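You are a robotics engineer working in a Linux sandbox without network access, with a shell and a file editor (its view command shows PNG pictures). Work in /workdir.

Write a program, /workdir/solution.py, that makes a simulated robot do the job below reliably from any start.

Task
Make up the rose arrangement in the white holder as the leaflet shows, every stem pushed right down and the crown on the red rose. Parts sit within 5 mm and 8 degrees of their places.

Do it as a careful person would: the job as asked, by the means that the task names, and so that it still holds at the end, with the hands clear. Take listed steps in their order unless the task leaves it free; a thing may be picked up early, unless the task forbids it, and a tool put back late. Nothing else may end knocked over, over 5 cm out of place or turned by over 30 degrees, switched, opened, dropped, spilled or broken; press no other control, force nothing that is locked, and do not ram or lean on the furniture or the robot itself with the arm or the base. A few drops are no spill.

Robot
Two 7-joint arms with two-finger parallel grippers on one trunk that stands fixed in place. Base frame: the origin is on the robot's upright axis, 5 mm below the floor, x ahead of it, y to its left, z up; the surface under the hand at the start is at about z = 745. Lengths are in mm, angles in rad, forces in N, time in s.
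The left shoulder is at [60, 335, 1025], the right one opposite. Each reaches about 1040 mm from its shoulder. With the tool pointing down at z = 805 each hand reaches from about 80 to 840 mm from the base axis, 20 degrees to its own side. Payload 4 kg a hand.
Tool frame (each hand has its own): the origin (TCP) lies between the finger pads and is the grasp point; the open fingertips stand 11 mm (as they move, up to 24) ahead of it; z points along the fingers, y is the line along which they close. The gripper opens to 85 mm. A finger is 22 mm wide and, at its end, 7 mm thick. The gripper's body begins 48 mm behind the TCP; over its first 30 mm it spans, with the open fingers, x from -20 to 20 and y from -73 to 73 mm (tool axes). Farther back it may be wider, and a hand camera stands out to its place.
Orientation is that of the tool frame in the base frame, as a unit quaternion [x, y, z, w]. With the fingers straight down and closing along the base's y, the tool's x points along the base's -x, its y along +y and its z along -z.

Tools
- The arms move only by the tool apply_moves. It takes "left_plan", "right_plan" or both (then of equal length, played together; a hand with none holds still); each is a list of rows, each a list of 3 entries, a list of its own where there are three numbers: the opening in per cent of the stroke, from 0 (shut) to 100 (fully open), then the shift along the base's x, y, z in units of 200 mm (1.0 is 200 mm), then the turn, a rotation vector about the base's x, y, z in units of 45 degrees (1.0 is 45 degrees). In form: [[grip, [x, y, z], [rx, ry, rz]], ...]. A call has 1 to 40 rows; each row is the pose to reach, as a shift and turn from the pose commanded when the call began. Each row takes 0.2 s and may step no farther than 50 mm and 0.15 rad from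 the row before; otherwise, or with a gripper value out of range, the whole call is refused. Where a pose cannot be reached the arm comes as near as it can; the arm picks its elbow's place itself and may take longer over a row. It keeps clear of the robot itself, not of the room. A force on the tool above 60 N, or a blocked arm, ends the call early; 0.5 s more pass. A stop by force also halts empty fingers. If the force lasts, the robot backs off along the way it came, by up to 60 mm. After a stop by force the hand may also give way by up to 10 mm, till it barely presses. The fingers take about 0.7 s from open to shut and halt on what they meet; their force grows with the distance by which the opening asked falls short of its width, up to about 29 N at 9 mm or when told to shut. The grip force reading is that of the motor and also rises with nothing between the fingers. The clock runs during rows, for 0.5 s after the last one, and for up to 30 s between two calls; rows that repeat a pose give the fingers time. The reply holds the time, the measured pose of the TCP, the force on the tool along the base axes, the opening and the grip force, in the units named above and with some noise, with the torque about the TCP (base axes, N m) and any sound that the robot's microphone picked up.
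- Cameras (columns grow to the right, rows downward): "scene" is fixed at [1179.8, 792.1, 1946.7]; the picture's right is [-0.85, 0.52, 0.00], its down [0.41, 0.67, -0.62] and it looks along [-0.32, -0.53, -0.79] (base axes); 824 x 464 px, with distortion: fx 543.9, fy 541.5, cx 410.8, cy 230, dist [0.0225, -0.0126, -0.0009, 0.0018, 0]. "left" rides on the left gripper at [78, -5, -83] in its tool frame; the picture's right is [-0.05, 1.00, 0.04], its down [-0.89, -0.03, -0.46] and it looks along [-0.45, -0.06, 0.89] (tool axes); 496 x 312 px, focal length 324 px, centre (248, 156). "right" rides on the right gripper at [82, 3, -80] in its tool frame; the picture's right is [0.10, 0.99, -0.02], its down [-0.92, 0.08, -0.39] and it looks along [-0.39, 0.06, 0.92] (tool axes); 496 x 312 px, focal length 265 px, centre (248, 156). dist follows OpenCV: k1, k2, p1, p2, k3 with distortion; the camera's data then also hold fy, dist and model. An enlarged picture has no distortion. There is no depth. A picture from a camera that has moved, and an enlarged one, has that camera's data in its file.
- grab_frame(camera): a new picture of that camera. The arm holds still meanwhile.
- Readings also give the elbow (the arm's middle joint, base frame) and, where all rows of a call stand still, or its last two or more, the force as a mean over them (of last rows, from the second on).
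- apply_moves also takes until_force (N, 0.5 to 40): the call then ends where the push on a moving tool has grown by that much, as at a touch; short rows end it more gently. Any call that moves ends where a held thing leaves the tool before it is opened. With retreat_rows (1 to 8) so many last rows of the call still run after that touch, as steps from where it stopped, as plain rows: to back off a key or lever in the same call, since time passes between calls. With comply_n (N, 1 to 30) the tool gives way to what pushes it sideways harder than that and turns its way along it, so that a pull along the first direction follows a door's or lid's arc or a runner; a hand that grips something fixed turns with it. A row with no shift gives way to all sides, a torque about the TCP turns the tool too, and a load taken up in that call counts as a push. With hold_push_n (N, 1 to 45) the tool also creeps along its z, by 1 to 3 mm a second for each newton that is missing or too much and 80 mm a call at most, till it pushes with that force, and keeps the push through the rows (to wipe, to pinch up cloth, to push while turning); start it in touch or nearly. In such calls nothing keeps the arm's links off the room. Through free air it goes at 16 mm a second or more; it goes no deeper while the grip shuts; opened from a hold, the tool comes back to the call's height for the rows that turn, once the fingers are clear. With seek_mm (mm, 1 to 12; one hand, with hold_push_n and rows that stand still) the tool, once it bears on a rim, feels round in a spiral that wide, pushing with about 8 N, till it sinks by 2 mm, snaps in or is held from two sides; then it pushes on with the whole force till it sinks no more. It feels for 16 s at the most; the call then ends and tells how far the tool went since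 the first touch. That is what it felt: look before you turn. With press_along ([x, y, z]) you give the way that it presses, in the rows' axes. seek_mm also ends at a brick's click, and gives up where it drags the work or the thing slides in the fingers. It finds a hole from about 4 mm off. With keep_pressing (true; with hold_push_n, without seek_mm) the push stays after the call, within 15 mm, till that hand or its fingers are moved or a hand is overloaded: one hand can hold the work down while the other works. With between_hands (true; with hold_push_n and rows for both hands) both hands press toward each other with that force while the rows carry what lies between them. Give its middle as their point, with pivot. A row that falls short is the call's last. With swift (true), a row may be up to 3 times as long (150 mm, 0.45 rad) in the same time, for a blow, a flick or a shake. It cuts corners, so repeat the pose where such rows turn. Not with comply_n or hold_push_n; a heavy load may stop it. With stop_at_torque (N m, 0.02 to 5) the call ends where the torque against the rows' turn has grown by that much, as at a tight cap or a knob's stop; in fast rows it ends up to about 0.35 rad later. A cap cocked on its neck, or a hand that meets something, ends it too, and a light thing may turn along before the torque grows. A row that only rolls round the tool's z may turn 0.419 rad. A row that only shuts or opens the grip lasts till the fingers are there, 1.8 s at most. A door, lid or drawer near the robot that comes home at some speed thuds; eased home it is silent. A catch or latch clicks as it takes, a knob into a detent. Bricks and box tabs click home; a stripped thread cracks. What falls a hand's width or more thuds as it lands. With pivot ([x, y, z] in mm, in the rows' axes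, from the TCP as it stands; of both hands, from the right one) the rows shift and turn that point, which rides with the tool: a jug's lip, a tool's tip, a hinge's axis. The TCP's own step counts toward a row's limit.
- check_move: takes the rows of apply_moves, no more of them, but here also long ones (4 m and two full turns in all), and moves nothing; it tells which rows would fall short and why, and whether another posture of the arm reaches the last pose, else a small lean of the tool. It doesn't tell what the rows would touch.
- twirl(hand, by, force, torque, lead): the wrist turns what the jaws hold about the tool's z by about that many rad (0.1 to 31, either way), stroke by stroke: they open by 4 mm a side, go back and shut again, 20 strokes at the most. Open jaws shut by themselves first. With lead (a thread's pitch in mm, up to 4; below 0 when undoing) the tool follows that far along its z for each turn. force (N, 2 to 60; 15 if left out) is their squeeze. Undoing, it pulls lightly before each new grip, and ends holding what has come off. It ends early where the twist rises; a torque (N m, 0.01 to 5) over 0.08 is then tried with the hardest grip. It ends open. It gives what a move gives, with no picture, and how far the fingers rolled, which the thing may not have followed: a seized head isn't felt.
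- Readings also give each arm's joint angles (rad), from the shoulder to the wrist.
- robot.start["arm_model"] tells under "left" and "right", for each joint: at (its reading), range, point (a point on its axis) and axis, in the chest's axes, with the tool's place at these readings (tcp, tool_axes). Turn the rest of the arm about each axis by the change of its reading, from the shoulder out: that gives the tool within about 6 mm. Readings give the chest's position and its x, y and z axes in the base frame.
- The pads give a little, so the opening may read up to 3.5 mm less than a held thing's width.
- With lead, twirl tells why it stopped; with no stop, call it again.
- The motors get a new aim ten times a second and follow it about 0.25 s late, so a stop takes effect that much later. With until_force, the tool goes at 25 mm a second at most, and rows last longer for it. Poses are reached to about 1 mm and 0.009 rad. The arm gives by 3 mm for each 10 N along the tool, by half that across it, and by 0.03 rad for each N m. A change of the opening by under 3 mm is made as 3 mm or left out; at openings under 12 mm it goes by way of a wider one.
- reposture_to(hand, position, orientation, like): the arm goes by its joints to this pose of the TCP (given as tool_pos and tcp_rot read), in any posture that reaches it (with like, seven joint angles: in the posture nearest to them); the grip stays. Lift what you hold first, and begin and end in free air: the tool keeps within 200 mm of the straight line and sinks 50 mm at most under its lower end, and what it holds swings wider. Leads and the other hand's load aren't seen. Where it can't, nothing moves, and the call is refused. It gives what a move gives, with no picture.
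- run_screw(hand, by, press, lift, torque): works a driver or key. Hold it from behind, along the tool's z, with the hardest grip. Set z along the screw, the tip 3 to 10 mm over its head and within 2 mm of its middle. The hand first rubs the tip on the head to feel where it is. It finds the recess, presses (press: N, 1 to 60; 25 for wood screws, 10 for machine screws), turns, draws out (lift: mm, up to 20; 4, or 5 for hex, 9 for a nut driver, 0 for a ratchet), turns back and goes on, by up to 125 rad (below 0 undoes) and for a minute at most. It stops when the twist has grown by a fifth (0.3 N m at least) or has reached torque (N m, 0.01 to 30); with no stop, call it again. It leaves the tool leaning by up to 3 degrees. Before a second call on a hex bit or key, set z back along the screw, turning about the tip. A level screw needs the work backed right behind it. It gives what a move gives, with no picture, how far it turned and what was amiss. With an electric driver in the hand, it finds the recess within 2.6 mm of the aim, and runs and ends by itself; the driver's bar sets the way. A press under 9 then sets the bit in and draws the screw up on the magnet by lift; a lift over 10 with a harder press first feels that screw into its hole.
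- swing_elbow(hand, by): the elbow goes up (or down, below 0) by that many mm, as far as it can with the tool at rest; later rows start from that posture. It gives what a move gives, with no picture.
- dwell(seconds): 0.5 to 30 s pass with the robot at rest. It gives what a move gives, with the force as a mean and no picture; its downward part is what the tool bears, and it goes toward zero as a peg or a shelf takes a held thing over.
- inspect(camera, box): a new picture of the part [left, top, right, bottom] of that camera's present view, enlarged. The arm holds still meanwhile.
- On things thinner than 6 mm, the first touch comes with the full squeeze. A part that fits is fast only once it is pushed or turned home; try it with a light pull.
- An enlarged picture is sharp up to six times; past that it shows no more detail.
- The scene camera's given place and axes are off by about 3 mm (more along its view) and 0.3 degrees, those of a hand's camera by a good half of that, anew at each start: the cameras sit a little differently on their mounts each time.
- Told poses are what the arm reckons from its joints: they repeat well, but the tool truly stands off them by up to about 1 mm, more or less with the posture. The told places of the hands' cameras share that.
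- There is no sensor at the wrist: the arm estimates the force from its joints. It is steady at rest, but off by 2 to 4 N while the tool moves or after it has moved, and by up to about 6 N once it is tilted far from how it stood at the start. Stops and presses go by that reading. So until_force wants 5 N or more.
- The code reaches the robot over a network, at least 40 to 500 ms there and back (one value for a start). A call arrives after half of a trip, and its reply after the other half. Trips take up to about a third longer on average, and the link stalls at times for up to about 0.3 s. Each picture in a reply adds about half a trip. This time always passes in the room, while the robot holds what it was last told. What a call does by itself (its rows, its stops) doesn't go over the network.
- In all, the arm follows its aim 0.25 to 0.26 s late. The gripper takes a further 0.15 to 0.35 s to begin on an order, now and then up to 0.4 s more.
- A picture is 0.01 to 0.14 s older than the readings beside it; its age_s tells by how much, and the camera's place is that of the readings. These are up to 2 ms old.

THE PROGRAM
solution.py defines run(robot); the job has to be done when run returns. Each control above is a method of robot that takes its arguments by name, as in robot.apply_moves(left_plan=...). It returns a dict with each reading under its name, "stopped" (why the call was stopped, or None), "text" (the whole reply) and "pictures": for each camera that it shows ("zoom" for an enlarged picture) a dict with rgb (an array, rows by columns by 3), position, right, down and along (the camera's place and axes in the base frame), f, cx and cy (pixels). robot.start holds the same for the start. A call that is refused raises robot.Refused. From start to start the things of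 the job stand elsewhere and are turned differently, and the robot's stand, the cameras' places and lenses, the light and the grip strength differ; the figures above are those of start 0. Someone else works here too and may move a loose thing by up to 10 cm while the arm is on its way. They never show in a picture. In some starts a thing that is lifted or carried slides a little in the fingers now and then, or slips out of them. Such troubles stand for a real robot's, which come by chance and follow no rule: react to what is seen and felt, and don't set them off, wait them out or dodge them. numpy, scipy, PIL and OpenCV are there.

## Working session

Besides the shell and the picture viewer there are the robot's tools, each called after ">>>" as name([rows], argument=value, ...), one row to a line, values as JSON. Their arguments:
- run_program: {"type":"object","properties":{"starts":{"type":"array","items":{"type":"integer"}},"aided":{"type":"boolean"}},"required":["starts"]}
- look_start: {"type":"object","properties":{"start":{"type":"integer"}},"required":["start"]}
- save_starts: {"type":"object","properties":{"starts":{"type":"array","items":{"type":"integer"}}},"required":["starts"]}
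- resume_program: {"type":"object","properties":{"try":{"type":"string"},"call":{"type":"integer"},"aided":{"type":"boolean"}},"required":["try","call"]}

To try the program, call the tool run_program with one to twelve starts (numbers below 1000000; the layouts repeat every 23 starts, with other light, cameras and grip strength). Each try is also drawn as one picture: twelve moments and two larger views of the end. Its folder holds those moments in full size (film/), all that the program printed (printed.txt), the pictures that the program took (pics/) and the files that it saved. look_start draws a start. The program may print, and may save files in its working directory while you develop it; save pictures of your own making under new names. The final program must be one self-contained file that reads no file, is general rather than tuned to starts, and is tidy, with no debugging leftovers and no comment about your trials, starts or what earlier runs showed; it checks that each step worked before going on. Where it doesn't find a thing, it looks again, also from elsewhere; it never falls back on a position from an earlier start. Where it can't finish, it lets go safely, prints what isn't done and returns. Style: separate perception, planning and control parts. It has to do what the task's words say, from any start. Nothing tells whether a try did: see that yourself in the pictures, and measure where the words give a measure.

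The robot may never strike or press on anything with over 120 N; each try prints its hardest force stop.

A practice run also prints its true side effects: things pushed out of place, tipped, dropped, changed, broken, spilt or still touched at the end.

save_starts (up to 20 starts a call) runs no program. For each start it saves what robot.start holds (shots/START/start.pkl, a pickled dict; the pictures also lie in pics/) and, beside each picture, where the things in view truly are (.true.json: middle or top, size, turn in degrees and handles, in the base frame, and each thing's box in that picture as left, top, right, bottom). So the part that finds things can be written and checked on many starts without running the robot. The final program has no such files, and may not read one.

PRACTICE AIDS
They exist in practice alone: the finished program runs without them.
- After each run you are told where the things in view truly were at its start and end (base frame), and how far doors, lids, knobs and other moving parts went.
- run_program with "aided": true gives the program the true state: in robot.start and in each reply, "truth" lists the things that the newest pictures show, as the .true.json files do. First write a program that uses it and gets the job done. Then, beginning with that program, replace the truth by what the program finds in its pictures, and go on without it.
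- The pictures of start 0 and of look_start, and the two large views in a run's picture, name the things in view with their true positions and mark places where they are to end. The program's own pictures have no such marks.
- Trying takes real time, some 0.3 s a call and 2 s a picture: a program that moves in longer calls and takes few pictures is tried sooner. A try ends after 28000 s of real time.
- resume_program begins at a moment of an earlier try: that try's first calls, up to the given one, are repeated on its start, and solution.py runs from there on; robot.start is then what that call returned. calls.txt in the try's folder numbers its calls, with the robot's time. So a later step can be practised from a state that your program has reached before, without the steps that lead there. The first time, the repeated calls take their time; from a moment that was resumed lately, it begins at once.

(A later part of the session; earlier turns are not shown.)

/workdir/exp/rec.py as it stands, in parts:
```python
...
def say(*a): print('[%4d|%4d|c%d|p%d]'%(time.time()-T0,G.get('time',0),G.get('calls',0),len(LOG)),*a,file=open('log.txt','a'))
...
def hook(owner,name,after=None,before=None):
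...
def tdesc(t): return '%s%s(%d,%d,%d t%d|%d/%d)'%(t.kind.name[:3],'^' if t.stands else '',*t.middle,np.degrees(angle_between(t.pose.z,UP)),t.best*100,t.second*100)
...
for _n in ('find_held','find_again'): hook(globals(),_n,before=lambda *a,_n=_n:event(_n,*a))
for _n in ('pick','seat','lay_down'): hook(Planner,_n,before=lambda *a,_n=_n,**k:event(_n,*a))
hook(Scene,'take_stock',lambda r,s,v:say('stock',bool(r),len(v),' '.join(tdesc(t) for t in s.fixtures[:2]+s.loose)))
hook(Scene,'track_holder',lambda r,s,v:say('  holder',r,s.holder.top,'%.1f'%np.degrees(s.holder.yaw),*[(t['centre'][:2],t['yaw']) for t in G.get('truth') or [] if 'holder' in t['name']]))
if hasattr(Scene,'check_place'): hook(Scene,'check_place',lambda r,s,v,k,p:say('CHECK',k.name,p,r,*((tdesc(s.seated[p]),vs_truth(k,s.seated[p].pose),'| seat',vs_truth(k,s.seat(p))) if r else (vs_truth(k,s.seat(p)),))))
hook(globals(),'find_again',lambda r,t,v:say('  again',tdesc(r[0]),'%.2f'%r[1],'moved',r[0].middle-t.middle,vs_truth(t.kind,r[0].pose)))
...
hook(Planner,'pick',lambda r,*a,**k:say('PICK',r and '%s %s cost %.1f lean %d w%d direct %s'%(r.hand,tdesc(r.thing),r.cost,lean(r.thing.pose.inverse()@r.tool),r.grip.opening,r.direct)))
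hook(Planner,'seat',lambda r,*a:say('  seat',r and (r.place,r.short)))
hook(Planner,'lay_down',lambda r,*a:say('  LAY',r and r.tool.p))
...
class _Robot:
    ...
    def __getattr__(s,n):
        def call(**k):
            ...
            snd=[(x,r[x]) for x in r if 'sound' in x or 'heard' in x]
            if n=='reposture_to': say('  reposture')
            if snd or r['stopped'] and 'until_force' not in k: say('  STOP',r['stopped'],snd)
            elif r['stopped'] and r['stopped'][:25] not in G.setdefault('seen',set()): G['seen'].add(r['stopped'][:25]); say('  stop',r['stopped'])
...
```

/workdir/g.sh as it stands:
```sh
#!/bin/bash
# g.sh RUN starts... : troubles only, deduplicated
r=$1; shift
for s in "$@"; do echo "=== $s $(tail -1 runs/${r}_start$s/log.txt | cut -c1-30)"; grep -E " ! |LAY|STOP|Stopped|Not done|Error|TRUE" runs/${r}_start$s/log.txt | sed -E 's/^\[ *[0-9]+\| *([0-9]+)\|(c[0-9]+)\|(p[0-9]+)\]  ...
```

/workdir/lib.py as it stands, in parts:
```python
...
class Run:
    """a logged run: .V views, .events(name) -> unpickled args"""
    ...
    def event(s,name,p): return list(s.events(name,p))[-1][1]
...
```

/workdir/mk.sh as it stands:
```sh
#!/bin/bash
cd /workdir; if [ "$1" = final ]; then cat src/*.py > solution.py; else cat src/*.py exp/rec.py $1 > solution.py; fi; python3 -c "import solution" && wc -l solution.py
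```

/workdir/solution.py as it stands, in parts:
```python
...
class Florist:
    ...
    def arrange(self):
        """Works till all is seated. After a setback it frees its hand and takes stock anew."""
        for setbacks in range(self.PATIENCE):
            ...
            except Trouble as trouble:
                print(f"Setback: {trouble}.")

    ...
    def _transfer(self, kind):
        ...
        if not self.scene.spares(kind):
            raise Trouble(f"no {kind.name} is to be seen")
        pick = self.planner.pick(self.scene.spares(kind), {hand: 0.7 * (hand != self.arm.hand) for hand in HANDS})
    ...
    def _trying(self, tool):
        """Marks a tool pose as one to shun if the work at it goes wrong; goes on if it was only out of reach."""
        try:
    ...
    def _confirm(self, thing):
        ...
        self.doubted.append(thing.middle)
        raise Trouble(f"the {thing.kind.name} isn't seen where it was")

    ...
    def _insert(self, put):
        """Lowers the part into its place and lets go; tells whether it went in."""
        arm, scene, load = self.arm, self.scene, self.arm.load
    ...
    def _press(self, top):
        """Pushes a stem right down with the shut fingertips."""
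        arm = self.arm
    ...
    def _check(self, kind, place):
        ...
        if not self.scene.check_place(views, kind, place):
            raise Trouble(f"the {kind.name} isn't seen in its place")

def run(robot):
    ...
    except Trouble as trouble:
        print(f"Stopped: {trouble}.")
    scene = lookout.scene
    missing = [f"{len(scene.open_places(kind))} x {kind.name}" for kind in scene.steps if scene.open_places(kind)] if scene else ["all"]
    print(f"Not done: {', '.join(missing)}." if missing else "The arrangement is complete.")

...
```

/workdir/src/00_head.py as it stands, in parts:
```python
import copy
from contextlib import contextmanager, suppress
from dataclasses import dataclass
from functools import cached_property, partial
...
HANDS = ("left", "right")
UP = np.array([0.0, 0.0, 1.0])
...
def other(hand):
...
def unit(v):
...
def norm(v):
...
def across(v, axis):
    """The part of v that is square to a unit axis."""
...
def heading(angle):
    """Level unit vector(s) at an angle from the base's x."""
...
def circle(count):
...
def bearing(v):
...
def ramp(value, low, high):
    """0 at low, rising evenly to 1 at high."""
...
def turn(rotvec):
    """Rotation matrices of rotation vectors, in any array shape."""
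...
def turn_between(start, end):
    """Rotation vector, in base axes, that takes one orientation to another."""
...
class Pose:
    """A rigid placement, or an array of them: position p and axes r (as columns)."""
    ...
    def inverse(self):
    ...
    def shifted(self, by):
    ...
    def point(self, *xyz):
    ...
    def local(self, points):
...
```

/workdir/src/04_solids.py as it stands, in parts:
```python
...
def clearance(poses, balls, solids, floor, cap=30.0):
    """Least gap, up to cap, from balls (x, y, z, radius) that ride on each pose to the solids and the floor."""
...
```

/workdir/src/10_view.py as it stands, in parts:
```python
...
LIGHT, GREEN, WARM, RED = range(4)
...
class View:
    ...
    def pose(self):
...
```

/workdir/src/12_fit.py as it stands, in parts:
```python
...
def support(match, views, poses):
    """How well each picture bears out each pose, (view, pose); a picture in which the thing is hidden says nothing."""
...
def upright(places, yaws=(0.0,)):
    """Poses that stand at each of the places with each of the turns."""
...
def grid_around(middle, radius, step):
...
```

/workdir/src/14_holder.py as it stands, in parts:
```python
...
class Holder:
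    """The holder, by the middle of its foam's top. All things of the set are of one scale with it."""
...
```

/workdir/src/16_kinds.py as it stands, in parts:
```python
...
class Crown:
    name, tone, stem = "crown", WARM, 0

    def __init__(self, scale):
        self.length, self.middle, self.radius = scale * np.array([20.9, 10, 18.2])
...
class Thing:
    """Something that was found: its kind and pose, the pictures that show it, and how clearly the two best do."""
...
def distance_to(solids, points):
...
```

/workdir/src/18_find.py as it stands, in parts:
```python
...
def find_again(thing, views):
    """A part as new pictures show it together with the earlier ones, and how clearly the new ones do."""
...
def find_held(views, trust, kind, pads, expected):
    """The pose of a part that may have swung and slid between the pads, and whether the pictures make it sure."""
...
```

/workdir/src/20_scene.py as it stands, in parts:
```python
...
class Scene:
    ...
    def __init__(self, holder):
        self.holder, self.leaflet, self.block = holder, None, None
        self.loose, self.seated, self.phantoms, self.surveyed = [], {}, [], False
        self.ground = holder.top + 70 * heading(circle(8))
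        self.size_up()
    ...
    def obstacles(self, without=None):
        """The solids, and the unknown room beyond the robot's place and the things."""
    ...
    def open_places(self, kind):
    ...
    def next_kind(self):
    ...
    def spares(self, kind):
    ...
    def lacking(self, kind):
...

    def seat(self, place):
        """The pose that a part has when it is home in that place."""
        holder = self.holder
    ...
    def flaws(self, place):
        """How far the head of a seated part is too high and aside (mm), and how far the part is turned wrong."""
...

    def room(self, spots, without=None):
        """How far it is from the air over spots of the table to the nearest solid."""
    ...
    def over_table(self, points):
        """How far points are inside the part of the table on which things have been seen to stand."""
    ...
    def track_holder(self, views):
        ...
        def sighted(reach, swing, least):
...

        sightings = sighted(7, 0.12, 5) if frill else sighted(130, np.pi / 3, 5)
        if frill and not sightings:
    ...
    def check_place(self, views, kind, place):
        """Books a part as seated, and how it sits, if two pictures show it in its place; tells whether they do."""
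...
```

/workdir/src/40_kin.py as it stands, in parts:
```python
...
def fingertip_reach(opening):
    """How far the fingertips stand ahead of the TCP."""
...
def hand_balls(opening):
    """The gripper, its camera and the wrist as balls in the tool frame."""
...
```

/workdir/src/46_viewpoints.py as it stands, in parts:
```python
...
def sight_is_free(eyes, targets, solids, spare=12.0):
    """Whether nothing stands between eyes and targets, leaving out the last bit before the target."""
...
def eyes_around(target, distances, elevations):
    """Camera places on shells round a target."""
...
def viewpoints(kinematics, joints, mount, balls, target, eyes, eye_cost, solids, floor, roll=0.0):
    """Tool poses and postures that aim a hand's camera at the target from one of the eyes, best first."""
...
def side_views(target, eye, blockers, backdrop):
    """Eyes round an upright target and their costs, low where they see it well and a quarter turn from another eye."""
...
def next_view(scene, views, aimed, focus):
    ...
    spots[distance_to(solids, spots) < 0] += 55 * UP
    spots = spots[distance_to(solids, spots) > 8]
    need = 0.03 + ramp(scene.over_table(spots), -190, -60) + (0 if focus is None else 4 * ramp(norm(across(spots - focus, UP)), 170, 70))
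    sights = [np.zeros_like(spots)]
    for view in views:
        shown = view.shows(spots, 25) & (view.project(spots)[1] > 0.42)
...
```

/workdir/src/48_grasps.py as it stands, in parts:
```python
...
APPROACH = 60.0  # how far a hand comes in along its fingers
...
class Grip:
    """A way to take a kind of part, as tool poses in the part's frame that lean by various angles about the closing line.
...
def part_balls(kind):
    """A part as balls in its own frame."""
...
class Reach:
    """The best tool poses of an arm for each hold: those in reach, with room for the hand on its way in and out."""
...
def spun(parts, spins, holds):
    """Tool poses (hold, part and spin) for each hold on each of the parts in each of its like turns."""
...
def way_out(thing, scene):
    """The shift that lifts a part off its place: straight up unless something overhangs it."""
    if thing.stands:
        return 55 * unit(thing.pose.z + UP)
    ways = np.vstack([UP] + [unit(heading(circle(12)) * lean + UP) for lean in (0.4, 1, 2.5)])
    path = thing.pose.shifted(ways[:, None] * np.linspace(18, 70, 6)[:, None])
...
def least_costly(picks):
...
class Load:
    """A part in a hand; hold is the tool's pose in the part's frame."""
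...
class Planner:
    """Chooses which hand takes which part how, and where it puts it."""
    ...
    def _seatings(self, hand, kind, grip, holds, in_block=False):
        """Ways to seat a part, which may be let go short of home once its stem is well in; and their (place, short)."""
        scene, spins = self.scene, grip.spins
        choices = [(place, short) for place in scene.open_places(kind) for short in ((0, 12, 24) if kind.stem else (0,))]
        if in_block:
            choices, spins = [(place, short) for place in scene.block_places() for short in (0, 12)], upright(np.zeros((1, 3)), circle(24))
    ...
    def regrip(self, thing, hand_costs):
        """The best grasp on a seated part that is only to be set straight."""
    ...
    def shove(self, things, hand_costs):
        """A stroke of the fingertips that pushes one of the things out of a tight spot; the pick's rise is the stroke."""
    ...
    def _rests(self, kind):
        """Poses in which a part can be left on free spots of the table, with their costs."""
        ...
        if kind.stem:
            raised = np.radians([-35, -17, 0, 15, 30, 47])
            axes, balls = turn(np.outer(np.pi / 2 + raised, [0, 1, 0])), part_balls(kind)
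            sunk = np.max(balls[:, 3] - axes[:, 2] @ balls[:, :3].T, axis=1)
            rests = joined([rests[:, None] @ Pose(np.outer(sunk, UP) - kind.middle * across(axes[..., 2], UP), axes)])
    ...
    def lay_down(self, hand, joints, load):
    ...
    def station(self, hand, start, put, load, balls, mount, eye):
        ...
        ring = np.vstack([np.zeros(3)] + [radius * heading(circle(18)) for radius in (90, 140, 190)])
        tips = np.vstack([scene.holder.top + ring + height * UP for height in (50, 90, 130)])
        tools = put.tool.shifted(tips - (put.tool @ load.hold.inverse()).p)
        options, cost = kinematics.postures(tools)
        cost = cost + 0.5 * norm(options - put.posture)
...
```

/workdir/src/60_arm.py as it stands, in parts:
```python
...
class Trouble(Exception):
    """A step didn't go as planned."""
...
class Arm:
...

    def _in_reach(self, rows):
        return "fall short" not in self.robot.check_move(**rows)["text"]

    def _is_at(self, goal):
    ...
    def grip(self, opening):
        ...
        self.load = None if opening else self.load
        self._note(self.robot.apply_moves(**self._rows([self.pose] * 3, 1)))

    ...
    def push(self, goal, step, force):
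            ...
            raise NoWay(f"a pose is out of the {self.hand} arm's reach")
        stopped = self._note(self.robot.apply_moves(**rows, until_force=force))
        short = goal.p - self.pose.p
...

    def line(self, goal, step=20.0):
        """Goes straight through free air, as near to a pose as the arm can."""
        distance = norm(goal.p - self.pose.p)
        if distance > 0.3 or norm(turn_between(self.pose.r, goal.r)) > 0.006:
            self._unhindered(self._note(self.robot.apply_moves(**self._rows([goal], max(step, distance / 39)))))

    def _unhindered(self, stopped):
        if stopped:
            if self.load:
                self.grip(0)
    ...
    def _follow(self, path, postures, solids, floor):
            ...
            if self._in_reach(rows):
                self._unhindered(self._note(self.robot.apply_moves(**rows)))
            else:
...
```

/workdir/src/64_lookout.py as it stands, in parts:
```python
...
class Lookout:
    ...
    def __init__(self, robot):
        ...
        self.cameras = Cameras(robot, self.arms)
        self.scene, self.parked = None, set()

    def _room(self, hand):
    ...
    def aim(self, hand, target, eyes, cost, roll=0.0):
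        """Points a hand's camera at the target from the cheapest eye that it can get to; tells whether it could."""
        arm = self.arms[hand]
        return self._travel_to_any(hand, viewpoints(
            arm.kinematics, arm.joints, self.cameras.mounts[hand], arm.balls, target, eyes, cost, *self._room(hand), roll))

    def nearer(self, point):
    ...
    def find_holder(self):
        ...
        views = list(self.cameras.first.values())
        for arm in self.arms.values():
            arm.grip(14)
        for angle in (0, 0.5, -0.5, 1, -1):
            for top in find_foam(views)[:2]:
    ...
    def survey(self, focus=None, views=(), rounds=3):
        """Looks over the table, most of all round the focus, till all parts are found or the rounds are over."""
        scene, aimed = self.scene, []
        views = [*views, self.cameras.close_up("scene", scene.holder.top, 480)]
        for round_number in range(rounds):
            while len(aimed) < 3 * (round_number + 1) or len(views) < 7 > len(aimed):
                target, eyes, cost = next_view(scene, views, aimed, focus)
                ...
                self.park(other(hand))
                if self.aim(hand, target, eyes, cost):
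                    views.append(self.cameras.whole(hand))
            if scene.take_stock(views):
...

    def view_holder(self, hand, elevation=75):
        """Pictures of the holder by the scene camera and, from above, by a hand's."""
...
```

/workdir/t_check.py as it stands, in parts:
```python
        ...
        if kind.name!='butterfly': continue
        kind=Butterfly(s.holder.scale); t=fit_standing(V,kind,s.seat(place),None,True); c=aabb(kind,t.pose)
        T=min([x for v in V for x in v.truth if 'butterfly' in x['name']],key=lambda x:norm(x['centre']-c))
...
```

View /workdir/viz/a.png

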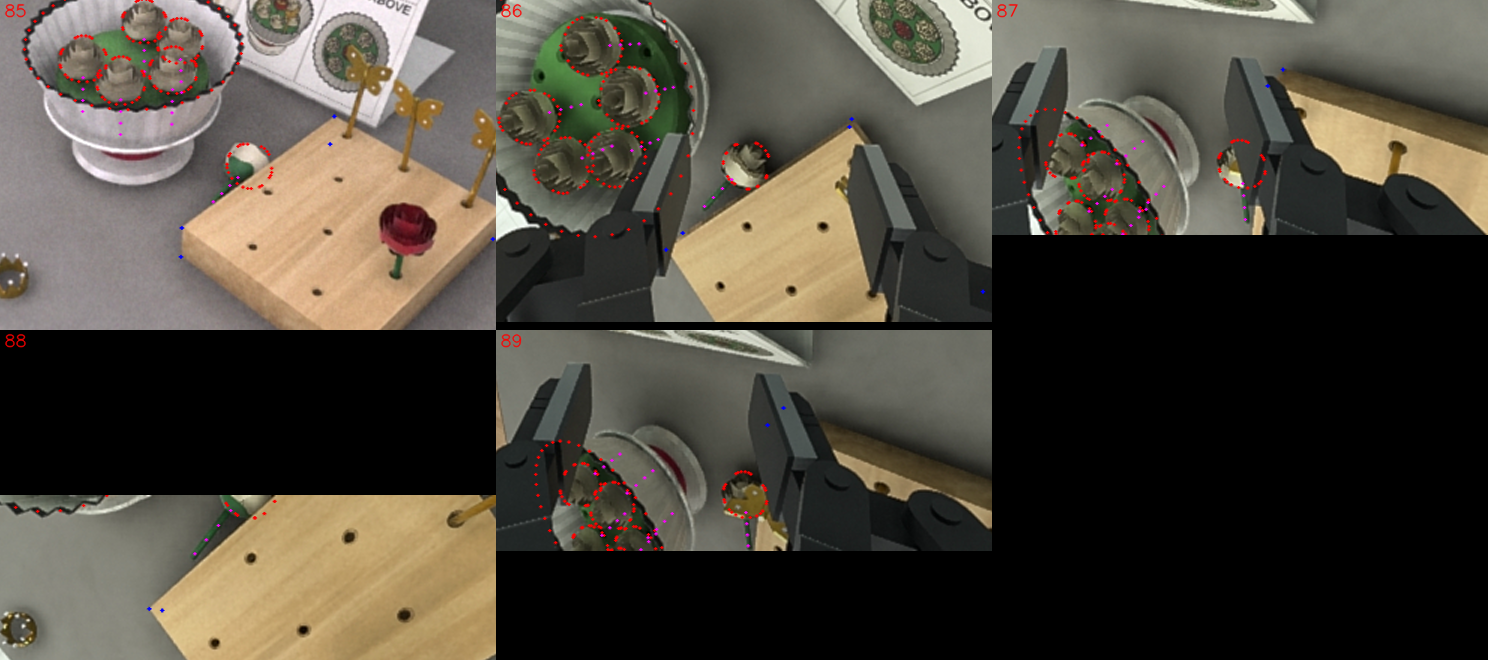

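```bash
cd /workdir && cat > t2.py <<'EOF'
from lib import *
np.set_printoptions(legacy="1.25",precision=2,suppress=True,linewidth=200)
R=Run('013_67'); P,things,hc=R.event('pick',92); scene=s=P.scene; thing=t=things[0]
s.loose=[x for x in s.loose if x.stands or x.kind.name!='butterfly']
B=s.block.pose
grip=Grip(np.zeros(3), [0, 1, 0], -UP, 0, 14, 0, [0], 0, 18)
solids, part, fingers = scene.obstacles(thing), part_balls(thing.kind), hand_balls(grip.opening)
for way in heading(circle(24))[[7,8,20,21,22]]:
  for run_up in (16,40,65):
    slants = turn(np.vstack([np.zeros(3)] + [slant * heading(circle(18)) for slant in (0.25, 0.5, 0.75, 1)]))
    tools = spun(Pose(0 * slants[:, 0], slants), grip.spins, grip.holds)[0].shifted(np.r_[thing.middle[:2], max(thing.middle[2] - 5, scene.table + 3.5)] - (thing.kind.radius + run_up) * way)
    g=clearance(tools,fingers,solids+thing.solids(),s.table,6); k=g.argmax()
    r=[np.isfinite(Reach(P.kinematics[h], tools, grip.opening, 0 * UP, solids + thing.solids(), scene.table).cost).sum() for h in HANDS]
    print((way@B.r).round(2),run_up,(g>1.2).sum(),g.max().round(1),r,tools.z[k]@B.r,[clearance(tools[g>1.2].shifted(d*way),fingers,solids,s.table,6).max().round(1) for d in range(0,100,10)] if (g>1.2).any() else '')
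EOF
python3 t2.py | head -40
```

```text
[-0.23 -0.97  0.  ] 16 0 -0.5 [0, 0] [ 0.25 -0.41 -0.88] 
[-0.23 -0.97  0.  ] 40 0 -0.2 [0, 0] [ 0.54 -0.42 -0.73] 
[-0.23 -0.97  0.  ] 65 0 -2.8 [0, 0] [ 0.8  -0.26 -0.54] 
[ 0.03 -1.    0.  ] 16 6 2.4 [0, 1] [ 0.1  -0.47 -0.88] [5.4, 3.2, -3.3, -7.4, -7.8, -8.4, -9.0, -9.4, -9.9, -7.7]
[ 0.03 -1.    0.  ] 40 31 6.0 [0, 3] [ 0.1  -0.47 -0.88] [6.0, 6.0, 6.0, 2.1, -0.5, -3.2, -4.8, -5.5, -5.8, -5.8]
[ 0.03 -1.    0.  ] 65 70 6.0 [0, 11] [ 0.05 -0.24 -0.97] [6.0, 6.0, 6.0, 5.5, 2.1, 1.5, 3.1, 1.4, -2.2, -5.3]
[-0.03  1.    0.  ] 16 0 -1.6 [0, 0] [-0.25  0.41 -0.88] 
[-0.03  1.    0.  ] 40 0 0.7 [0, 0] [ 0.12  0.83 -0.54] 
[-0.03  1.    0.  ] 65 16 6.0 [16, 14] [ 0.1   0.67 -0.73] [6.0, 6.0, 6.0, 6.0, 1.9, -4.4, -6.8, -6.9, -6.9, -6.9]
[-0.29  0.96  0.  ] 16 0 -3.7 [0, 0] [ 0.12  0.83 -0.54] 
[-0.29  0.96  0.  ] 40 0 -7.5 [0, 0] [ 0.1   0.67 -0.73] 
[-0.29  0.96  0.  ] 65 0 -12.7 [0, 0] [ 0.4   0.74 -0.54] 
[-0.53  0.85  0.  ] 16 0 -11.0 [0, 0] [ 0.12  0.83 -0.54] 
[-0.53  0.85  0.  ] 40 0 -15.2 [0, 0] [ 0.4   0.74 -0.54] 
[-0.53  0.85  0.  ] 65 0 -19.8 [0, 0] [ 0.36  0.32 -0.88] 
```

```bash
cd /workdir && cat sub.py && python3 - <<'EOF'
from sub import sub
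sub('48','''        return least_costly(self._shove(thing, way, run_up, hand, hand_costs[hand])
                            for thing, way, run_up, hand in product(things, heading(circle(24)), (16, 40, 65), HANDS))

    def _shove(self, thing, way, run_up, hand, hand_cost):''','''        for height in (-5, 7):
            pick = least_costly(self._shove(thing, way, run_up, height, hand, hand_costs[hand])
                                for thing, way, run_up, hand in product(things, heading(circle(24)), (16, 40, 65), HANDS))
            if pick:
                return pick

    def _shove(self, thing, way, run_up, height, hand, hand_cost):''')
sub('48','max(thing.middle[2] - 5, scene.table + 3.5)','max(thing.middle[2] + height, scene.table + 3.5)')
EOF
python3 t.py | head -4; ./g.sh 013 67 46 | head -30
```

```text
def sub(f,a,b,n=1):
    import glob
    if not f.endswith('.py'): f=glob.glob('/workdir/src/'+f+'*')[0]
    s=open(f).read(); assert a in s,(f,a); open(f,'w').write(s.replace(a,b) if n==0 else s.replace(a,b,n))
[('red rose', True, array([ 77., -27., 101.])), ('crown', False, array([-188., -259.,   10.])), ('cream rose', False, array([-122.,    6.,   23.])), ('butterfly', True, array([-63., 105., 127.])), ('butterfly', True, array([  3.,  93., 127.])), ('butterfly', False, array([-137.,  -21.,    5.]))]
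013_67 pick None 0.2s
013_67 shove ('right', -0.1, False, 14, 'at', array([ 29.8, -53.7,  10.9]), 'z', array([ 0.4, -0.2, -0.9]), 'y', array([-0.1, -1. ,  0.2]), array([-50. ,  86.6,   0. ])) 9.4s
[('crown', False, array([-450., -107.,   10.])), ('butterfly', False, array([-145., -138.,    3.]))]
=== 67 [ 958| 996|c542|p152] END
c170 p43 ! Trouble the holder isn't seen where it was
c170 p43 LAY [557.4 -34.  772.8]
c357 p83 ! Trouble there is no way to take a cream rose
c380 p92 ! Trouble there is no way to take a cream rose
c414 p104 ! Trouble no cream rose is to be seen
c437 p113 ! Trouble there is no way to take a cream rose
=== 46 [1210|1395|c621|p159] END
c267 p64 ! Trouble there is no way to take a cream rose
c307 p76 ! Trouble there is no way to take a cream rose
c350 p87 ! Trouble there is no way to take a cream rose
```

```bash
cd /workdir && grep -n "for height in (-5, 7)" src/48_grasps.py && cat > t2.py <<'EOF'
from lib import *
np.set_printoptions(legacy="1.25",precision=2,suppress=True,linewidth=200)
R=Run('013_54'); P,things,hc=R.event('pick',136); s=P.scene; t=things[0]
k=P.pick(things,hc); s.loose.remove(t); load=Load(t.kind,k.grip,t.pose.inverse()@k.tool)
print(t.pose.r, t.pose.p-s.foot, load.hold.r)
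rests,extra=P._rests(t.kind); print(rests.r[:6], rests.p[:6]-s.foot, np.isfinite(extra).sum())
EOF
python3 t2.py | head -60
```

```text
207:        for height in (-5, 7):
[[ 0.51  0.01  0.86]
 [ 0.86  0.01 -0.51]
 [-0.02  1.   -0.01]] [-305.79 -125.24    4.22] [[ 0.    1.    0.  ]
 [ 0.31  0.   -0.95]
 [-0.95 -0.   -0.31]]
[[[ 0.57  0.    0.82]
  [ 0.    1.    0.  ]
  [-0.82  0.    0.57]]

 [[ 0.29  0.    0.96]
  [ 0.    1.    0.  ]
  [-0.96  0.    0.29]]

 [[ 0.    0.    1.  ]
  [ 0.    1.    0.  ]
  [-1.    0.    0.  ]]

 [[-0.26  0.    0.97]
  [ 0.    1.    0.  ]
  [-0.97  0.   -0.26]]

 [[-0.5   0.    0.87]
  [ 0.    1.    0.  ]
  [-0.87  0.   -0.5 ]]

 [[-0.73  0.    0.68]
  [ 0.    1.    0.  ]
  [-0.68  0.   -0.73]]] [[-279.74 -135.      1.07]
 [-296.44 -135.      1.77]
 [-301.76 -135.     25.82]
 [-297.61 -135.     60.58]
 [-285.45 -135.     91.49]
 [-263.04 -135.    119.21]] 1503
```

```bash
cd /workdir && cat > src/65_handling.py <<'EOF'


# ---------------------------------------------------------------- Control: handling a part

class Handler:
    """Takes, seats, sets straight and puts aside single parts. Its arm is the one that worked last."""

    def __init__(self, lookout):
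        self.lookout, self.scene, self.cameras = lookout, lookout.scene, lookout.cameras
        self.planner = Planner(self.scene, {hand: arm.kinematics for hand, arm in lookout.arms.items()})
        self.arm, self.doubted = lookout.arms[lookout.nearer(self.scene.foot)], []

    hand_costs = property(lambda self: {hand: 0.7 * (hand != self.arm.hand) for hand in HANDS})

    @contextmanager
    def _trying(self, hand, tool):
        """Marks a tool pose as one to shun if the work at it goes wrong; goes on if it was only out of reach."""
        self.arm, failed = self.lookout.arms[hand], self.planner.failed[hand]
        try:
            yield self.arm
        except Trouble as trouble:
            failed.append(tool)
            if not isinstance(trouble, NoWay) or len(failed) % 6 == 0:
                raise

    def _close_up(self, camera, kind, pose):
        return self.cameras.close_up(camera, pose.place([(0, 0, 0), (0, 0, kind.middle)]), kind.radius + 25)

    def _confirm(self, thing):
        """Looks once more at a part and tells whether it is there. An unseen one is given up, unless it had been found anew."""
        views = []
        for camera in (self.arm.hand, "scene"):
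            views.append(self._close_up(camera, thing.kind, thing.pose))
            found, clarity = find_again(thing, views)
            if clarity > 0.3:
                thing.pose = found.pose
                return True
        if not any(norm(thing.middle - place) < 6 for place in self.doubted):
            self.doubted.append(thing.middle)
            self.scene.forget(thing)
            raise Trouble(f"the {thing.kind.name} isn't seen where it was")
        return False

    def _reach_for(self, pick):
        """Brings the open fingers to a part; tells whether it was seen there on the way."""
        arm, thing, tool = self.arm, pick.thing, pick.tool
        self.lookout.park(other(arm.hand))
        arm.grip(pick.grip.opening)
        self.lookout.travel(arm.hand, tool.shifted(-APPROACH * tool.z), pick.posture)
        planned, seen = thing.pose, self._confirm(thing)
        height = np.clip(planned.local(tool.point(0, 0, 10))[2], 0, thing.kind.length)
        shift = thing.pose.point(0, 0, height) - planned.point(0, 0, height)
        if norm(shift) > 5 or thing.kind is self.scene.butterfly and abs(planned.y @ thing.pose.y) < 0.97:
            raise NoWay(f"the {thing.kind.name} lies a little otherwise")
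        tool = tool.shifted(across(shift, UP))
        arm.line(tool.shifted(-0.7 * APPROACH * tool.z))
        short = arm.push(tool, 4, 8)
        self.scene.forget(thing)
        if short > 4:
            arm.let_go(pick.grip.opening)
            raise Trouble(f"the fingers didn't get to the {thing.kind.name}")
        if pick.grip.feel:
            arm.push(tool.shifted(pick.grip.feel * tool.z), 0.8, 5)
        return seen

    def _grasp(self, pick):
        arm, thing, grip = self.arm, pick.thing, pick.grip
        seen = self._reach_for(pick)
        arm.grip(0)
        if not 0.3 * grip.width < arm.width < grip.width + 5:
            arm.let_go(grip.opening)
            if not seen:
                self.scene.phantoms.append(thing)
            raise Trouble(f"the grasp on the {thing.kind.name} failed")
        arm.load = Load(thing.kind, grip, thing.pose.inverse() @ arm.pose)

    def take(self, things):
        """Takes and lifts one of the things, or else shoves one into the open. Gives the pick if the hand holds a part."""
        pick = self.planner.pick(things, self.hand_costs)
        if pick is None:
            return self._shove(things)
        with self._trying(pick.hand, pick.tool) as arm:
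            self._grasp(pick)
            arm.line(arm.pose.shifted(pick.rise), 8)
            return pick

    def _shove(self, things):
        pick = self.planner.shove(things, self.hand_costs)
        if pick is None:
            for thing in things:
                self.scene.forget(thing)
            raise Trouble(f"there is no way to take a {things[0].kind.name}")
        with self._trying(pick.hand, pick.tool) as arm:
            if not self._reach_for(pick):
                self.scene.phantoms.append(pick.thing)
            arm.push(arm.pose.shifted(pick.rise), 4, 8)
            arm.line(arm.pose.shifted(-3 * unit(pick.rise)))
            arm.let_go(pick.grip.opening)
            self.lookout.survey(pick.thing.middle + pick.rise)

    def _measure(self, put, thorough):
        """Finds how the part sits in the hand, with the other hand's camera too if two pictures leave a doubt."""
        arm, load, helper = self.arm, self.arm.load, other(self.arm.hand)
        mount = self.cameras.mounts[arm.hand]
        self.lookout.travel(arm.hand, *self.planner.station(arm.hand, arm.pose, put, load, arm.balls, mount, self.cameras.eye))
        if thorough:
            self.lookout.track_holder(helper)
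        pads = arm.pose.shifted((fingertip_reach(arm.width) - 10) * arm.pose.z)
        views = [self._close_up(camera, load.kind, arm.part) for camera in (arm.hand, "scene")]
        pose, sure = find_held(views, [0.35, 0.9], load.kind, pads, arm.part)
        if thorough or not sure:
            target = pose.point(0, 0, 0.3 * load.kind.length)
            blockers = self.scene.solids() + [solid for solid in arm.kinematics.solids(arm.joints, 5) if solid.distance(target) > 10]
            eye = views[support(load.kind.match, views, pose[None]).argmax()].pose.p
            if self.lookout.aim(helper, target, *side_views(target, eye, blockers, self.scene.solids())):
                views.append(self._close_up(helper, load.kind, arm.part))
                pose = find_held(views, [0.35, 0.9, 0.5], load.kind, pads, arm.part)[0]
            self.lookout.park(helper)
        load.hold = pose.inverse() @ arm.pose

    def seat(self, in_block=False):
        """Puts the held part into a place of the arrangement, or into the block; tells whether it could."""
        def plan():
            return self.planner.seat(self.arm.hand, self.arm.joints, self.arm.load, in_block)

        for attempt in range(4):
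            put = plan()
            if put is None:
                break
            with self._trying(self.arm.hand, put.tool):
                self._measure(put, attempt > 0)
                put = plan()
                if put and self._insert(put, attempt > 0):
                    return True
        return False

    def _insert(self, put, holder_is_sure):
        """Lowers the part into its place and lets go; tells whether it went in."""
        arm, scene, place = self.arm, self.scene, put.place
        mouth, tool_in_seat = scene.mouth(place), scene.seat(place).inverse() @ put.tool.shifted(-put.short * UP)
        hover = put.tool.shifted(mouth + (18 - put.short) * UP)
        self.lookout.travel(arm.hand, hover, put.posture)
        misses = [0 * UP]
        if isinstance(place, tuple):
            misses += list(2.3 * heading(circle(6)))
        elif not scene.track_holder([self.cameras.whole(arm.hand), self.cameras.close_up("scene", scene.holder.top, 150)]):
            misses *= holder_is_sure
        home = scene.seat(place) @ tool_in_seat
        for miss in misses if norm(across(home.p + mouth - hover.p, UP)) < 6 else []:
            for height in (8, 6):
                arm.line(home.shifted(mouth + miss + height * UP), 5)
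            arm.push(home.shifted(across(mouth, UP) + miss + (put.short or -3) * UP), 2, 7)
            if arm.pose.p[2] - home.p[2] < 0.65 * mouth[2]:
                self._release(place, home)
                return True
            arm.line(arm.pose.shifted(10 * UP), 5)
        return False

    def _release(self, place, home):
        """Lets go of a part that is in its place. The crown first goes round the middle, which sets the red rose upright."""
        arm, load = self.arm, self.arm.load
        if place == "crown":
            middle = home.shifted(Crown.DROP * UP + self.scene.tip_offset(Holder.CENTRE[0]))
            first = bearing(arm.pose.p - middle.p)
            arm.through([middle.shifted(Crown.PLAY * heading(first + angle)) for angle in circle(16)] + [middle], 1)
        self.scene.book(Thing(load.kind, home @ load.hold.inverse()), place)
        arm.let_go(load.grip.release)

    def straighten(self, place):
        """Takes hold of a seated part again, and sets it upright and turns it right."""
        scene, thing = self.scene, self.scene.seated[place]
        pick = self.planner.regrip(thing, self.hand_costs)
        if pick:
            scene.forget(thing)
            with self._trying(pick.hand, pick.tool) as arm:
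                self._grasp(pick)
                homes = scene.seat(place) @ pick.grip.spins @ arm.load.hold
                home = homes[norm(turn_between(arm.pose.r, homes.r)).argmin()]
                if thing.kind.stem:
                    arm.push(home.shifted(scene.tip_offset(place) + (arm.pose.p - home.p) * UP), 1, 8)
                self._release(place, home)

    def press(self, place):
        """Pushes a stem right down with the shut fingertips."""
        thing = self.scene.seated[place]
        top = thing.pose.point(0, 0, thing.kind.length)
        for hand in (self.arm.hand, other(self.arm.hand)):
            put = self.planner.press(hand, self.lookout.arms[hand].joints, top + 8 * UP)
            if put:
                self.scene.forget(thing)
                with self._trying(hand, put.tool) as arm:
                    self.lookout.park(other(hand))
                    arm.grip(0)
                    self.lookout.travel(hand, put.tool, put.posture)
                    arm.push(put.tool.shifted(-(self.scene.flaws(place)[0] + 11) * UP), 2, 10)
                    arm.line(put.tool.shifted(30 * UP))
                    return

    def put_aside(self):
        """Frees the hand: stands a butterfly in the block, or lays a part on the table. Tells whether it is known how it lies."""
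        load = self.arm.load
        if load.kind is self.scene.butterfly and self.seat(in_block=True):
            return True
        for _ in range(4):
            put = self.planner.lay_down(self.arm.hand, self.arm.joints, load)
            if put:
                with self._trying(self.arm.hand, put.tool) as arm:
                    self.lookout.travel(arm.hand, put.tool.shifted(25 * UP), put.posture)
                    arm.push(put.tool.shifted(-3 * UP), 2, 6)
                    arm.let_go(load.grip.opening)
                    return False
        raise Trouble(f"there is no place to lay the {load.kind.name} down")

    def set_down(self):
        """Lowers the held part, as it is, on to the nearest free spot of the table."""
        arm, scene, load = self.arm, self.scene, self.arm.load
        spots = grid_around(scene.foot, scene.EXTENT, 30)
        shifts = spots - arm.part.point(0, 0, load.kind.length / 2)
        merit = np.minimum(scene.room(spots), 150) + np.minimum(scene.over_table(spots), 60) - 0.1 * norm(shifts)
        gap = clearance(arm.pose, arm.balls, [], scene.table, np.inf)
        low = arm.pose.shifted(across(shifts[merit.argmax()], UP) - gap * UP)
        self.lookout.travel(arm.hand, low.shifted(40 * UP), arm.joints)
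        arm.push(low, 2, 6)
        arm.let_go(load.grip.opening)
EOF
cat > src/66_florist.py <<'EOF'


# ---------------------------------------------------------------- Control: the job

class Florist:
    """Fills the places of the arrangement in the leaflet's order, and checks each before it goes on."""

    STEPS, PATIENCE, CORRECTIONS = 120, 9, 3  # the most steps, setbacks, and corrections of one part

    def __init__(self, lookout):
        self.lookout, self.scene, self.handler = lookout, lookout.scene, Handler(lookout)
        self.checks = Counter()

    def arrange(self):
        """Works till all is seated. After a setback it frees its hand and takes stock anew."""
        scene, steps = self.scene, iter(range(self.STEPS))
        for setbacks in range(self.PATIENCE):
            try:
                if setbacks:
                    self._recover()
                for _ in steps:
                    if scene.unchecked:
                        self._check(scene.unchecked[0])
                    elif scene.next_kind():
                        self._transfer(scene.next_kind())
                return
            except Trouble as trouble:
                print(f"Setback: {trouble}.")
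        self._free_hand()

    def _transfer(self, kind):
        """Takes a part of that kind and seats it, or puts it where it can be taken better."""
        if not self.scene.spares(kind):
            raise Trouble(f"no {kind.name} is to be seen")
        pick = self.handler.take(self.scene.spares(kind))
        if pick and not (pick.direct and self.handler.seat()) and not self.handler.put_aside():
            self.lookout.survey(self.handler.arm.pose.p)

    def _check(self, place):
        """Looks whether a part sits well in its place, and corrects it if it doesn't."""
        scene, kind = self.scene, self.scene.seated[place].kind
        if not self.lookout.examine(self.handler.arm.hand, kind, place):
            scene.unseat(place)
            raise Trouble(f"the {kind.name} isn't seen in its place")
        high, aside, turned = scene.flaws(place)
        self.checks[place] += 1
        if self.checks[place] > self.CORRECTIONS:
            return
        if high > 4 and isinstance(kind, Rose):
            self.handler.press(place)
        elif high > 4:
            scene.loose.append(scene.unseat(place))
        elif kind in (scene.butterfly, scene.crown) and (aside > 4 or abs(turned) > np.radians(5)):
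            self.handler.straighten(place)

    def _free_hand(self):
        if self.handler.arm.load:
            with suppress(Trouble):
                self.handler.put_aside()
        if self.handler.arm.load:
            self.handler.set_down()

    def _recover(self):
        """Finds the holder and the loose parts anew. A part that is nowhere about may have dropped into its place."""
        scene, lookout, arm = self.scene, self.lookout, self.handler.arm
        self._free_hand()
        focus, kind = arm.pose.p, scene.next_kind()
        lookout.track_holder(arm.hand)
        if kind:
            lookout.survey(focus)
            for place in scene.open_places(kind):
                if scene.lacking(kind) and lookout.examine(arm.hand, kind, place, looks=1):
                    scene.forget(scene.seated[place])


def run(robot):
    lookout = Lookout(robot)
    try:
        lookout.find_holder()
        Florist(lookout).arrange()
    except Trouble as trouble:
        print(f"Stopped: {trouble}.")
    for hand in HANDS:
        with suppress(Trouble):
            lookout.park(hand)
    shortfalls = lookout.scene.shortfalls() if lookout.scene else ["everything"]
    print(f"Not done: {'; '.join(shortfalls)}." if shortfalls else "The arrangement is complete.")
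EOF
python3 - <<'EOF'
from sub import sub
sub('00','import copy\n','import copy\nfrom collections import Counter\n')
sub('16','''    name, tone, stem = "crown", WARM, 0
''','''    name, tone, stem = "crown", WARM, 0
    PLAY, DROP = 2.5, 1.2  # its room round the red rose's bud, and how far over its seat it is let go
''')
sub('20','''        self.loose, self.seated, self.phantoms, self.surveyed = [], {}, [], False
''','''        self.loose, self.seated, self.unchecked, self.phantoms, self.surveyed = [], {}, [], [], False
''')
sub('20','''    def seat(self, place):
        """The pose that''','''    def book(self, thing, place):
        """Notes that a part has been put into a place."""
        thing.stands = True
        if isinstance(place, tuple):
            self.loose.append(thing)
        else:
            self.seated[place] = thing
            self.forget(thing)

    def forget(self, thing):
        """Notes that a part may have moved: a loose one has to be found anew, a seated one checked."""
        self.loose = [known for known in self.loose if known is not thing]
        self.unchecked = [place for place, known in self.seated.items() if known is thing or place in self.unchecked]

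    def unseat(self, place):
        thing = self.seated.pop(place)
        self.forget(thing)
        return thing

    def shortfalls(self):
        """What is missing from the arrangement or doesn't sit as it should, in words."""
        words = [f"{len(self.open_places(kind))} x {kind.name} not placed" for kind in self.steps if self.open_places(kind)]
        for place, thing in self.seated.items():
            halfway = thing.kind.length / 2
            off = norm(thing.pose.point(0, 0, halfway) - self.seat(place).point(0, 0, halfway))
            if place in self.unchecked or off > 5 or abs(self.flaws(place)[2]) > np.radians(8):
                words.append(f"a {thing.kind.name} isn't seen to sit true")
        return words

    def seat(self, place):
        """The pose that''')
sub('20','''    def room(self, spots''','''    def tip_offset(self, place):
        """How far the tip of a stem that leans is from the middle of its hole."""
        lean = across(self.seated[place].pose.z, UP)
        return -1.3 * unit(lean) * ramp(norm(lean), 0.02, 0.05)

    def room(self, spots''')
sub('20','''        if thing.stands:
            self.seated[place] = thing
        return thing.stands''','''        if thing.stands:
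            self.seated[place], self.unchecked = thing, [due for due in self.unchecked if due != place]
        return thing.stands''')
sub('48','''((0, 12, 24) if kind.stem else (0,))]''','''shorts]''')
sub('48','''        scene, spins = self.scene, grip.spins
''','''        scene, spins = self.scene, grip.spins
        shorts = (0, 12, 24) if kind.stem else [Crown.DROP * (kind is scene.crown)]
''')
sub('48','''            raised = np.radians([-35, -17, 0, 15, 30, 47])
            axes, balls = turn(np.outer(np.pi / 2 + raised, [0, 1, 0])), part_balls(kind)
''','''            attitudes = product([-35, -17, 0, 15, 30, 47], [0]) if isinstance(kind, Rose) else product([-17, 0, 15], [0, 90])
            raised, rolled = np.radians(list(attitudes)).T
            axes, balls = turn(np.outer(np.pi / 2 + raised, [0, 1, 0])) @ turn(np.outer(rolled, UP)), part_balls(kind)
''')
sub('48','''        tips = np.vstack([scene.holder.top + ring + height * UP for height in (50, 90, 130)])
        tools = put.tool.shifted(tips - (put.tool @ load.hold.inverse()).p)
''','''        home = (put.tool @ load.hold.inverse()).p
        middle = home + 40 * UP if isinstance(put.place, tuple) else scene.holder.top
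        tips = np.vstack([middle + ring + height * UP for height in (50, 90, 130)])
        tools = put.tool.shifted(tips - home)
''')
sub('60','''    def line(self, goal, step=20.0):
        """Goes straight through free air, as near to a pose as the arm can."""
        distance = norm(goal.p - self.pose.p)
        if distance > 0.3 or norm(turn_between(self.pose.r, goal.r)) > 0.006:
            self._unhindered(self._note(self.robot.apply_moves(**self._rows([goal], max(step, distance / 39)))))
''','''    def line(self, goal, step=20.0):
        """Goes straight through free air, as near to a pose as the arm can."""
        distance = norm(goal.p - self.pose.p)
        if distance > 0.3 or norm(turn_between(self.pose.r, goal.r)) > 0.006:
            self.through([goal], max(step, distance / 39))

    def through(self, poses, step):
        self._unhindered(self._move(**self._rows(poses, step)))
''')
sub('60','''    def _in_reach(self, rows):
        return "fall short" not in self.robot.check_move(**rows)["text"]
''','''    def _move(self, **order):
        try:
            return self._note(self.robot.apply_moves(**order))
        except self.robot.Refused as refusal:
            raise NoWay(f"the {self.hand} arm's move was refused: {refusal}") from None

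    def _in_reach(self, rows):
        with suppress(self.robot.Refused):
            return "fall short" not in self.robot.check_move(**rows)["text"]
''')
sub('60','self._note(self.robot.apply_moves(**self._rows([self.pose] * 3, 1)))','self._move(**self._rows([self.pose] * 3, 1))')
sub('60','self._note(self.robot.apply_moves(**rows, until_force=force))','self._move(**rows, until_force=force)')
sub('60','self._unhindered(self._note(self.robot.apply_moves(**rows)))','self._unhindered(self._move(**rows))')
sub('64','''        scene, aimed = self.scene, []
        views =''','''        scene, aimed = self.scene, []
        for hand in HANDS:
            self.park(hand)
        views =''')
sub('64','''                if self.aim(hand, target, eyes, cost):
                    views.append''','''                if self.aim(hand, target, eyes, cost + self._staleness(eyes)):
                    views.append''')
sub('64','''        self.scene, self.parked = None, set()
''','''        self.scene, self.parked, self.visited = None, set(), np.zeros((0, 3))
''')
sub('64','''        arm = self.arms[hand]
        return self._travel_to_any(hand, viewpoints(
            arm.kinematics, arm.joints, self.cameras.mounts[hand], arm.balls, target, eyes, cost, *self._room(hand), roll))
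''','''        arm, mount = self.arms[hand], self.cameras.mounts[hand]
        if arm.opening > 20:
            arm.grip(14)
        arrived = self._travel_to_any(hand, viewpoints(arm.kinematics, arm.joints, mount, arm.balls, target, eyes, cost, *self._room(hand), roll))
        self.visited = np.vstack([self.visited[-20:], (arm.pose @ mount).p])
        return arrived

    def _staleness(self, eyes):
        """A cost on camera places near those of the latest looks."""
        return 0.5 * ramp(norm(eyes[:, None] - self.visited), 150, 0).sum(axis=1)
''')
sub('64','''        for arm in self.arms.values():
            arm.grip(14)
''','')
s=open('src/64_lookout.py').read()
s=s[:s.index('    def view_holder')]+'''    def _view_holder(self, hand, elevation, focus, fresh):
        """Pictures of the holder by a hand's camera, which is aimed near the focus, and by the scene camera."""
        top, beside = self.scene.holder.top + 30 * UP, self.arms[other(hand)]
        target = top if focus is None else (top + 2 * focus) / 3
        eyes = eyes_around(target, [270, 340, 420], [50, 62, 75, 85])
        ways = unit(eyes - target)
        cost = np.abs(np.degrees(np.arcsin(ways[:, 2])) - elevation) / 15 + norm(eyes - target) / 150 + 2 * ways @ unit(self.cameras.eye - top)
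        hidden = ~sight_is_free(eyes[:, None], self.scene.holder.holes, beside.kinematics.solids(beside.joints, 5))
        aimed = self.aim(hand, target, eyes, cost + 4 * hidden.mean(axis=1) + fresh * self._staleness(eyes))
        return [self.cameras.close_up(camera, top, 135) for camera in [hand] * aimed + ["scene"]]

    def track_holder(self, hand, focus=None, fresh=False):
        """Makes sure where the holder stands; gives the pictures that show it, the scene camera's last."""
        for elevation in (60 if fresh else 75, 85, 55):
            views = self._view_holder(hand, elevation, focus, fresh)
            if self.scene.track_holder(views):
                return views
            self.scene.track_holder([self.cameras.whole(hand), self.cameras.close_up("scene", self.scene.holder.top, 240)])
            focus, fresh = None, True
        raise Trouble("the holder isn't where it was")

    def examine(self, hand, kind, place, looks=3):
        """Looks at a place of the arrangement, from new sides if need be; tells whether it holds a part of that kind."""
        self.park(other(hand))
        views = []
        for look in range(looks):
            views = views[:-1] + self.track_holder(hand, self.scene.seat(place).point(0, 0, kind.middle), look > 0)
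            if self.scene.check_place(views, kind, place):
                return True
        return False
'''
open('src/64_lookout.py','w').write(s)
sub('46','''    spots = spots[distance_to(solids, spots) > 8]
''','''    spots = spots[distance_to(solids, spots) > 8]
    if scene.block:
        spots = np.vstack([spots] + [scene.block.pose.place(scene.block.kind.bottoms) + height * UP for height in (90, 130)])
''')
sub('exp/rec.py',"for _n in ('pick','seat','lay_down')","for _n in ('pick','seat','lay_down','regrip','shove')")
sub('exp/rec.py',"hook(Planner,'seat',","""hook(Planner,'regrip',lambda r,*a,**k:say('REGRIP',r and '%s %s cost %.1f lean %d w%d'%(r.hand,tdesc(r.thing),r.cost,lean(r.thing.pose.inverse()@r.tool),r.grip.opening)))
hook(Planner,'shove',lambda r,*a,**k:say('SHOVE',r and '%s %s cost %.1f %s'%(r.hand,tdesc(r.thing),r.cost,r.rise)))
hook(Planner,'press',lambda r,*a,**k:say('PRESS',r and r.tool.p))
hook(Planner,'seat',""")
sub('exp/rec.py',"(tdesc(s.seated[p]),vs_truth","(tdesc(s.seated[p]),'flaws %.1f %.1f %.1f'%tuple(np.multiply(s.flaws(p),[1,1,57.3])),vs_truth")
sub('exp/rec.py',"            if n=='reposture_to': say('  reposture')","            if n=='reposture_to': say('  reposture')\n            if n=='check_move' and 'fall short' in r['text']: say('  cm',' '.join(r['text'].split())[:330])")
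EOF
sed -i 's/LAY|STOP/LAY|SHOVE|PRESS|REGRIP|STOP/' g.sh; ./mk.sh
```

```text
2429 solution.py
```

```bash
cd /workdir && python3 - <<'EOF'
from sub import sub
sub('65','middle = home.shifted(Crown.DROP * UP + self.scene.tip_offset(Holder.CENTRE[0]))','middle = home.shifted(max(Crown.DROP, arm.pose.p[2] - home.p[2] + 0.5) * UP + self.scene.tip_offset(Holder.CENTRE[0]))')
sub('20','sightings = sighted(7, 0.12, 5) if frill else sighted(130, np.pi / 3, 5)','sightings = sighted(7, 0.12, 5) or sighted(130, np.pi / 3, 7 if frill else 6)')
EOF
sed -i 's/s.seat(place),None,True)/s.seat(place),True)/' t_check.py; ./mk.sh; ls runs | grep 013; python3 t_check.py 013_47 013_50 013_53 013_49 013_55 2>&1 | tail -8 | cut -c1-250
```

```text
2429 solution.py
013_start46
013_start47
013_start49
013_start50
013_start53
013_start54
013_start55
013_start58
013_start60
013_start62
013_start63
013_start67
013_47 [ 3.2 -1.4 -1.8] y0 t3.8/3 m70/49 | [-0.2  0.4 -1.8] y-1 t2.9/3 m76/47 | [ 0.5 -0.5 -2.3] y0 t2.5/3 m65/53
013_50 [-0.  -1.1 -0.9] y1 t0.5/1 m79/60 | [-0.3 -0.7 -0.9] y-1 t0.8/2 m56/43 | [ 0.4 -1.4 -0.9] y1 t1.1/0 m82/76
013_53 [ 0.2  0.3 -0.9] y-0 t0.2/1 m83/78 | [ 2.6 -2.6  0.7] y-5 t3.3/3 m68/34 | [-0.2 -0.4 -1.1] y1 t3.4/4 m81/72
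013_49 
013_55 [-0.3  0.6 -2.2] y-1 t2.3/3 m80/76 | [ 0.8  0.4 -2.3] y1 t3.0/4 m60/37 | [-0.3 -1.4 -2.3] y0 t3.6/4 m74/61
[ 0.5 -0.6 -1.4 -0.5 -0.3] [1.1 0.9 0.9 1.6 0.7]
```

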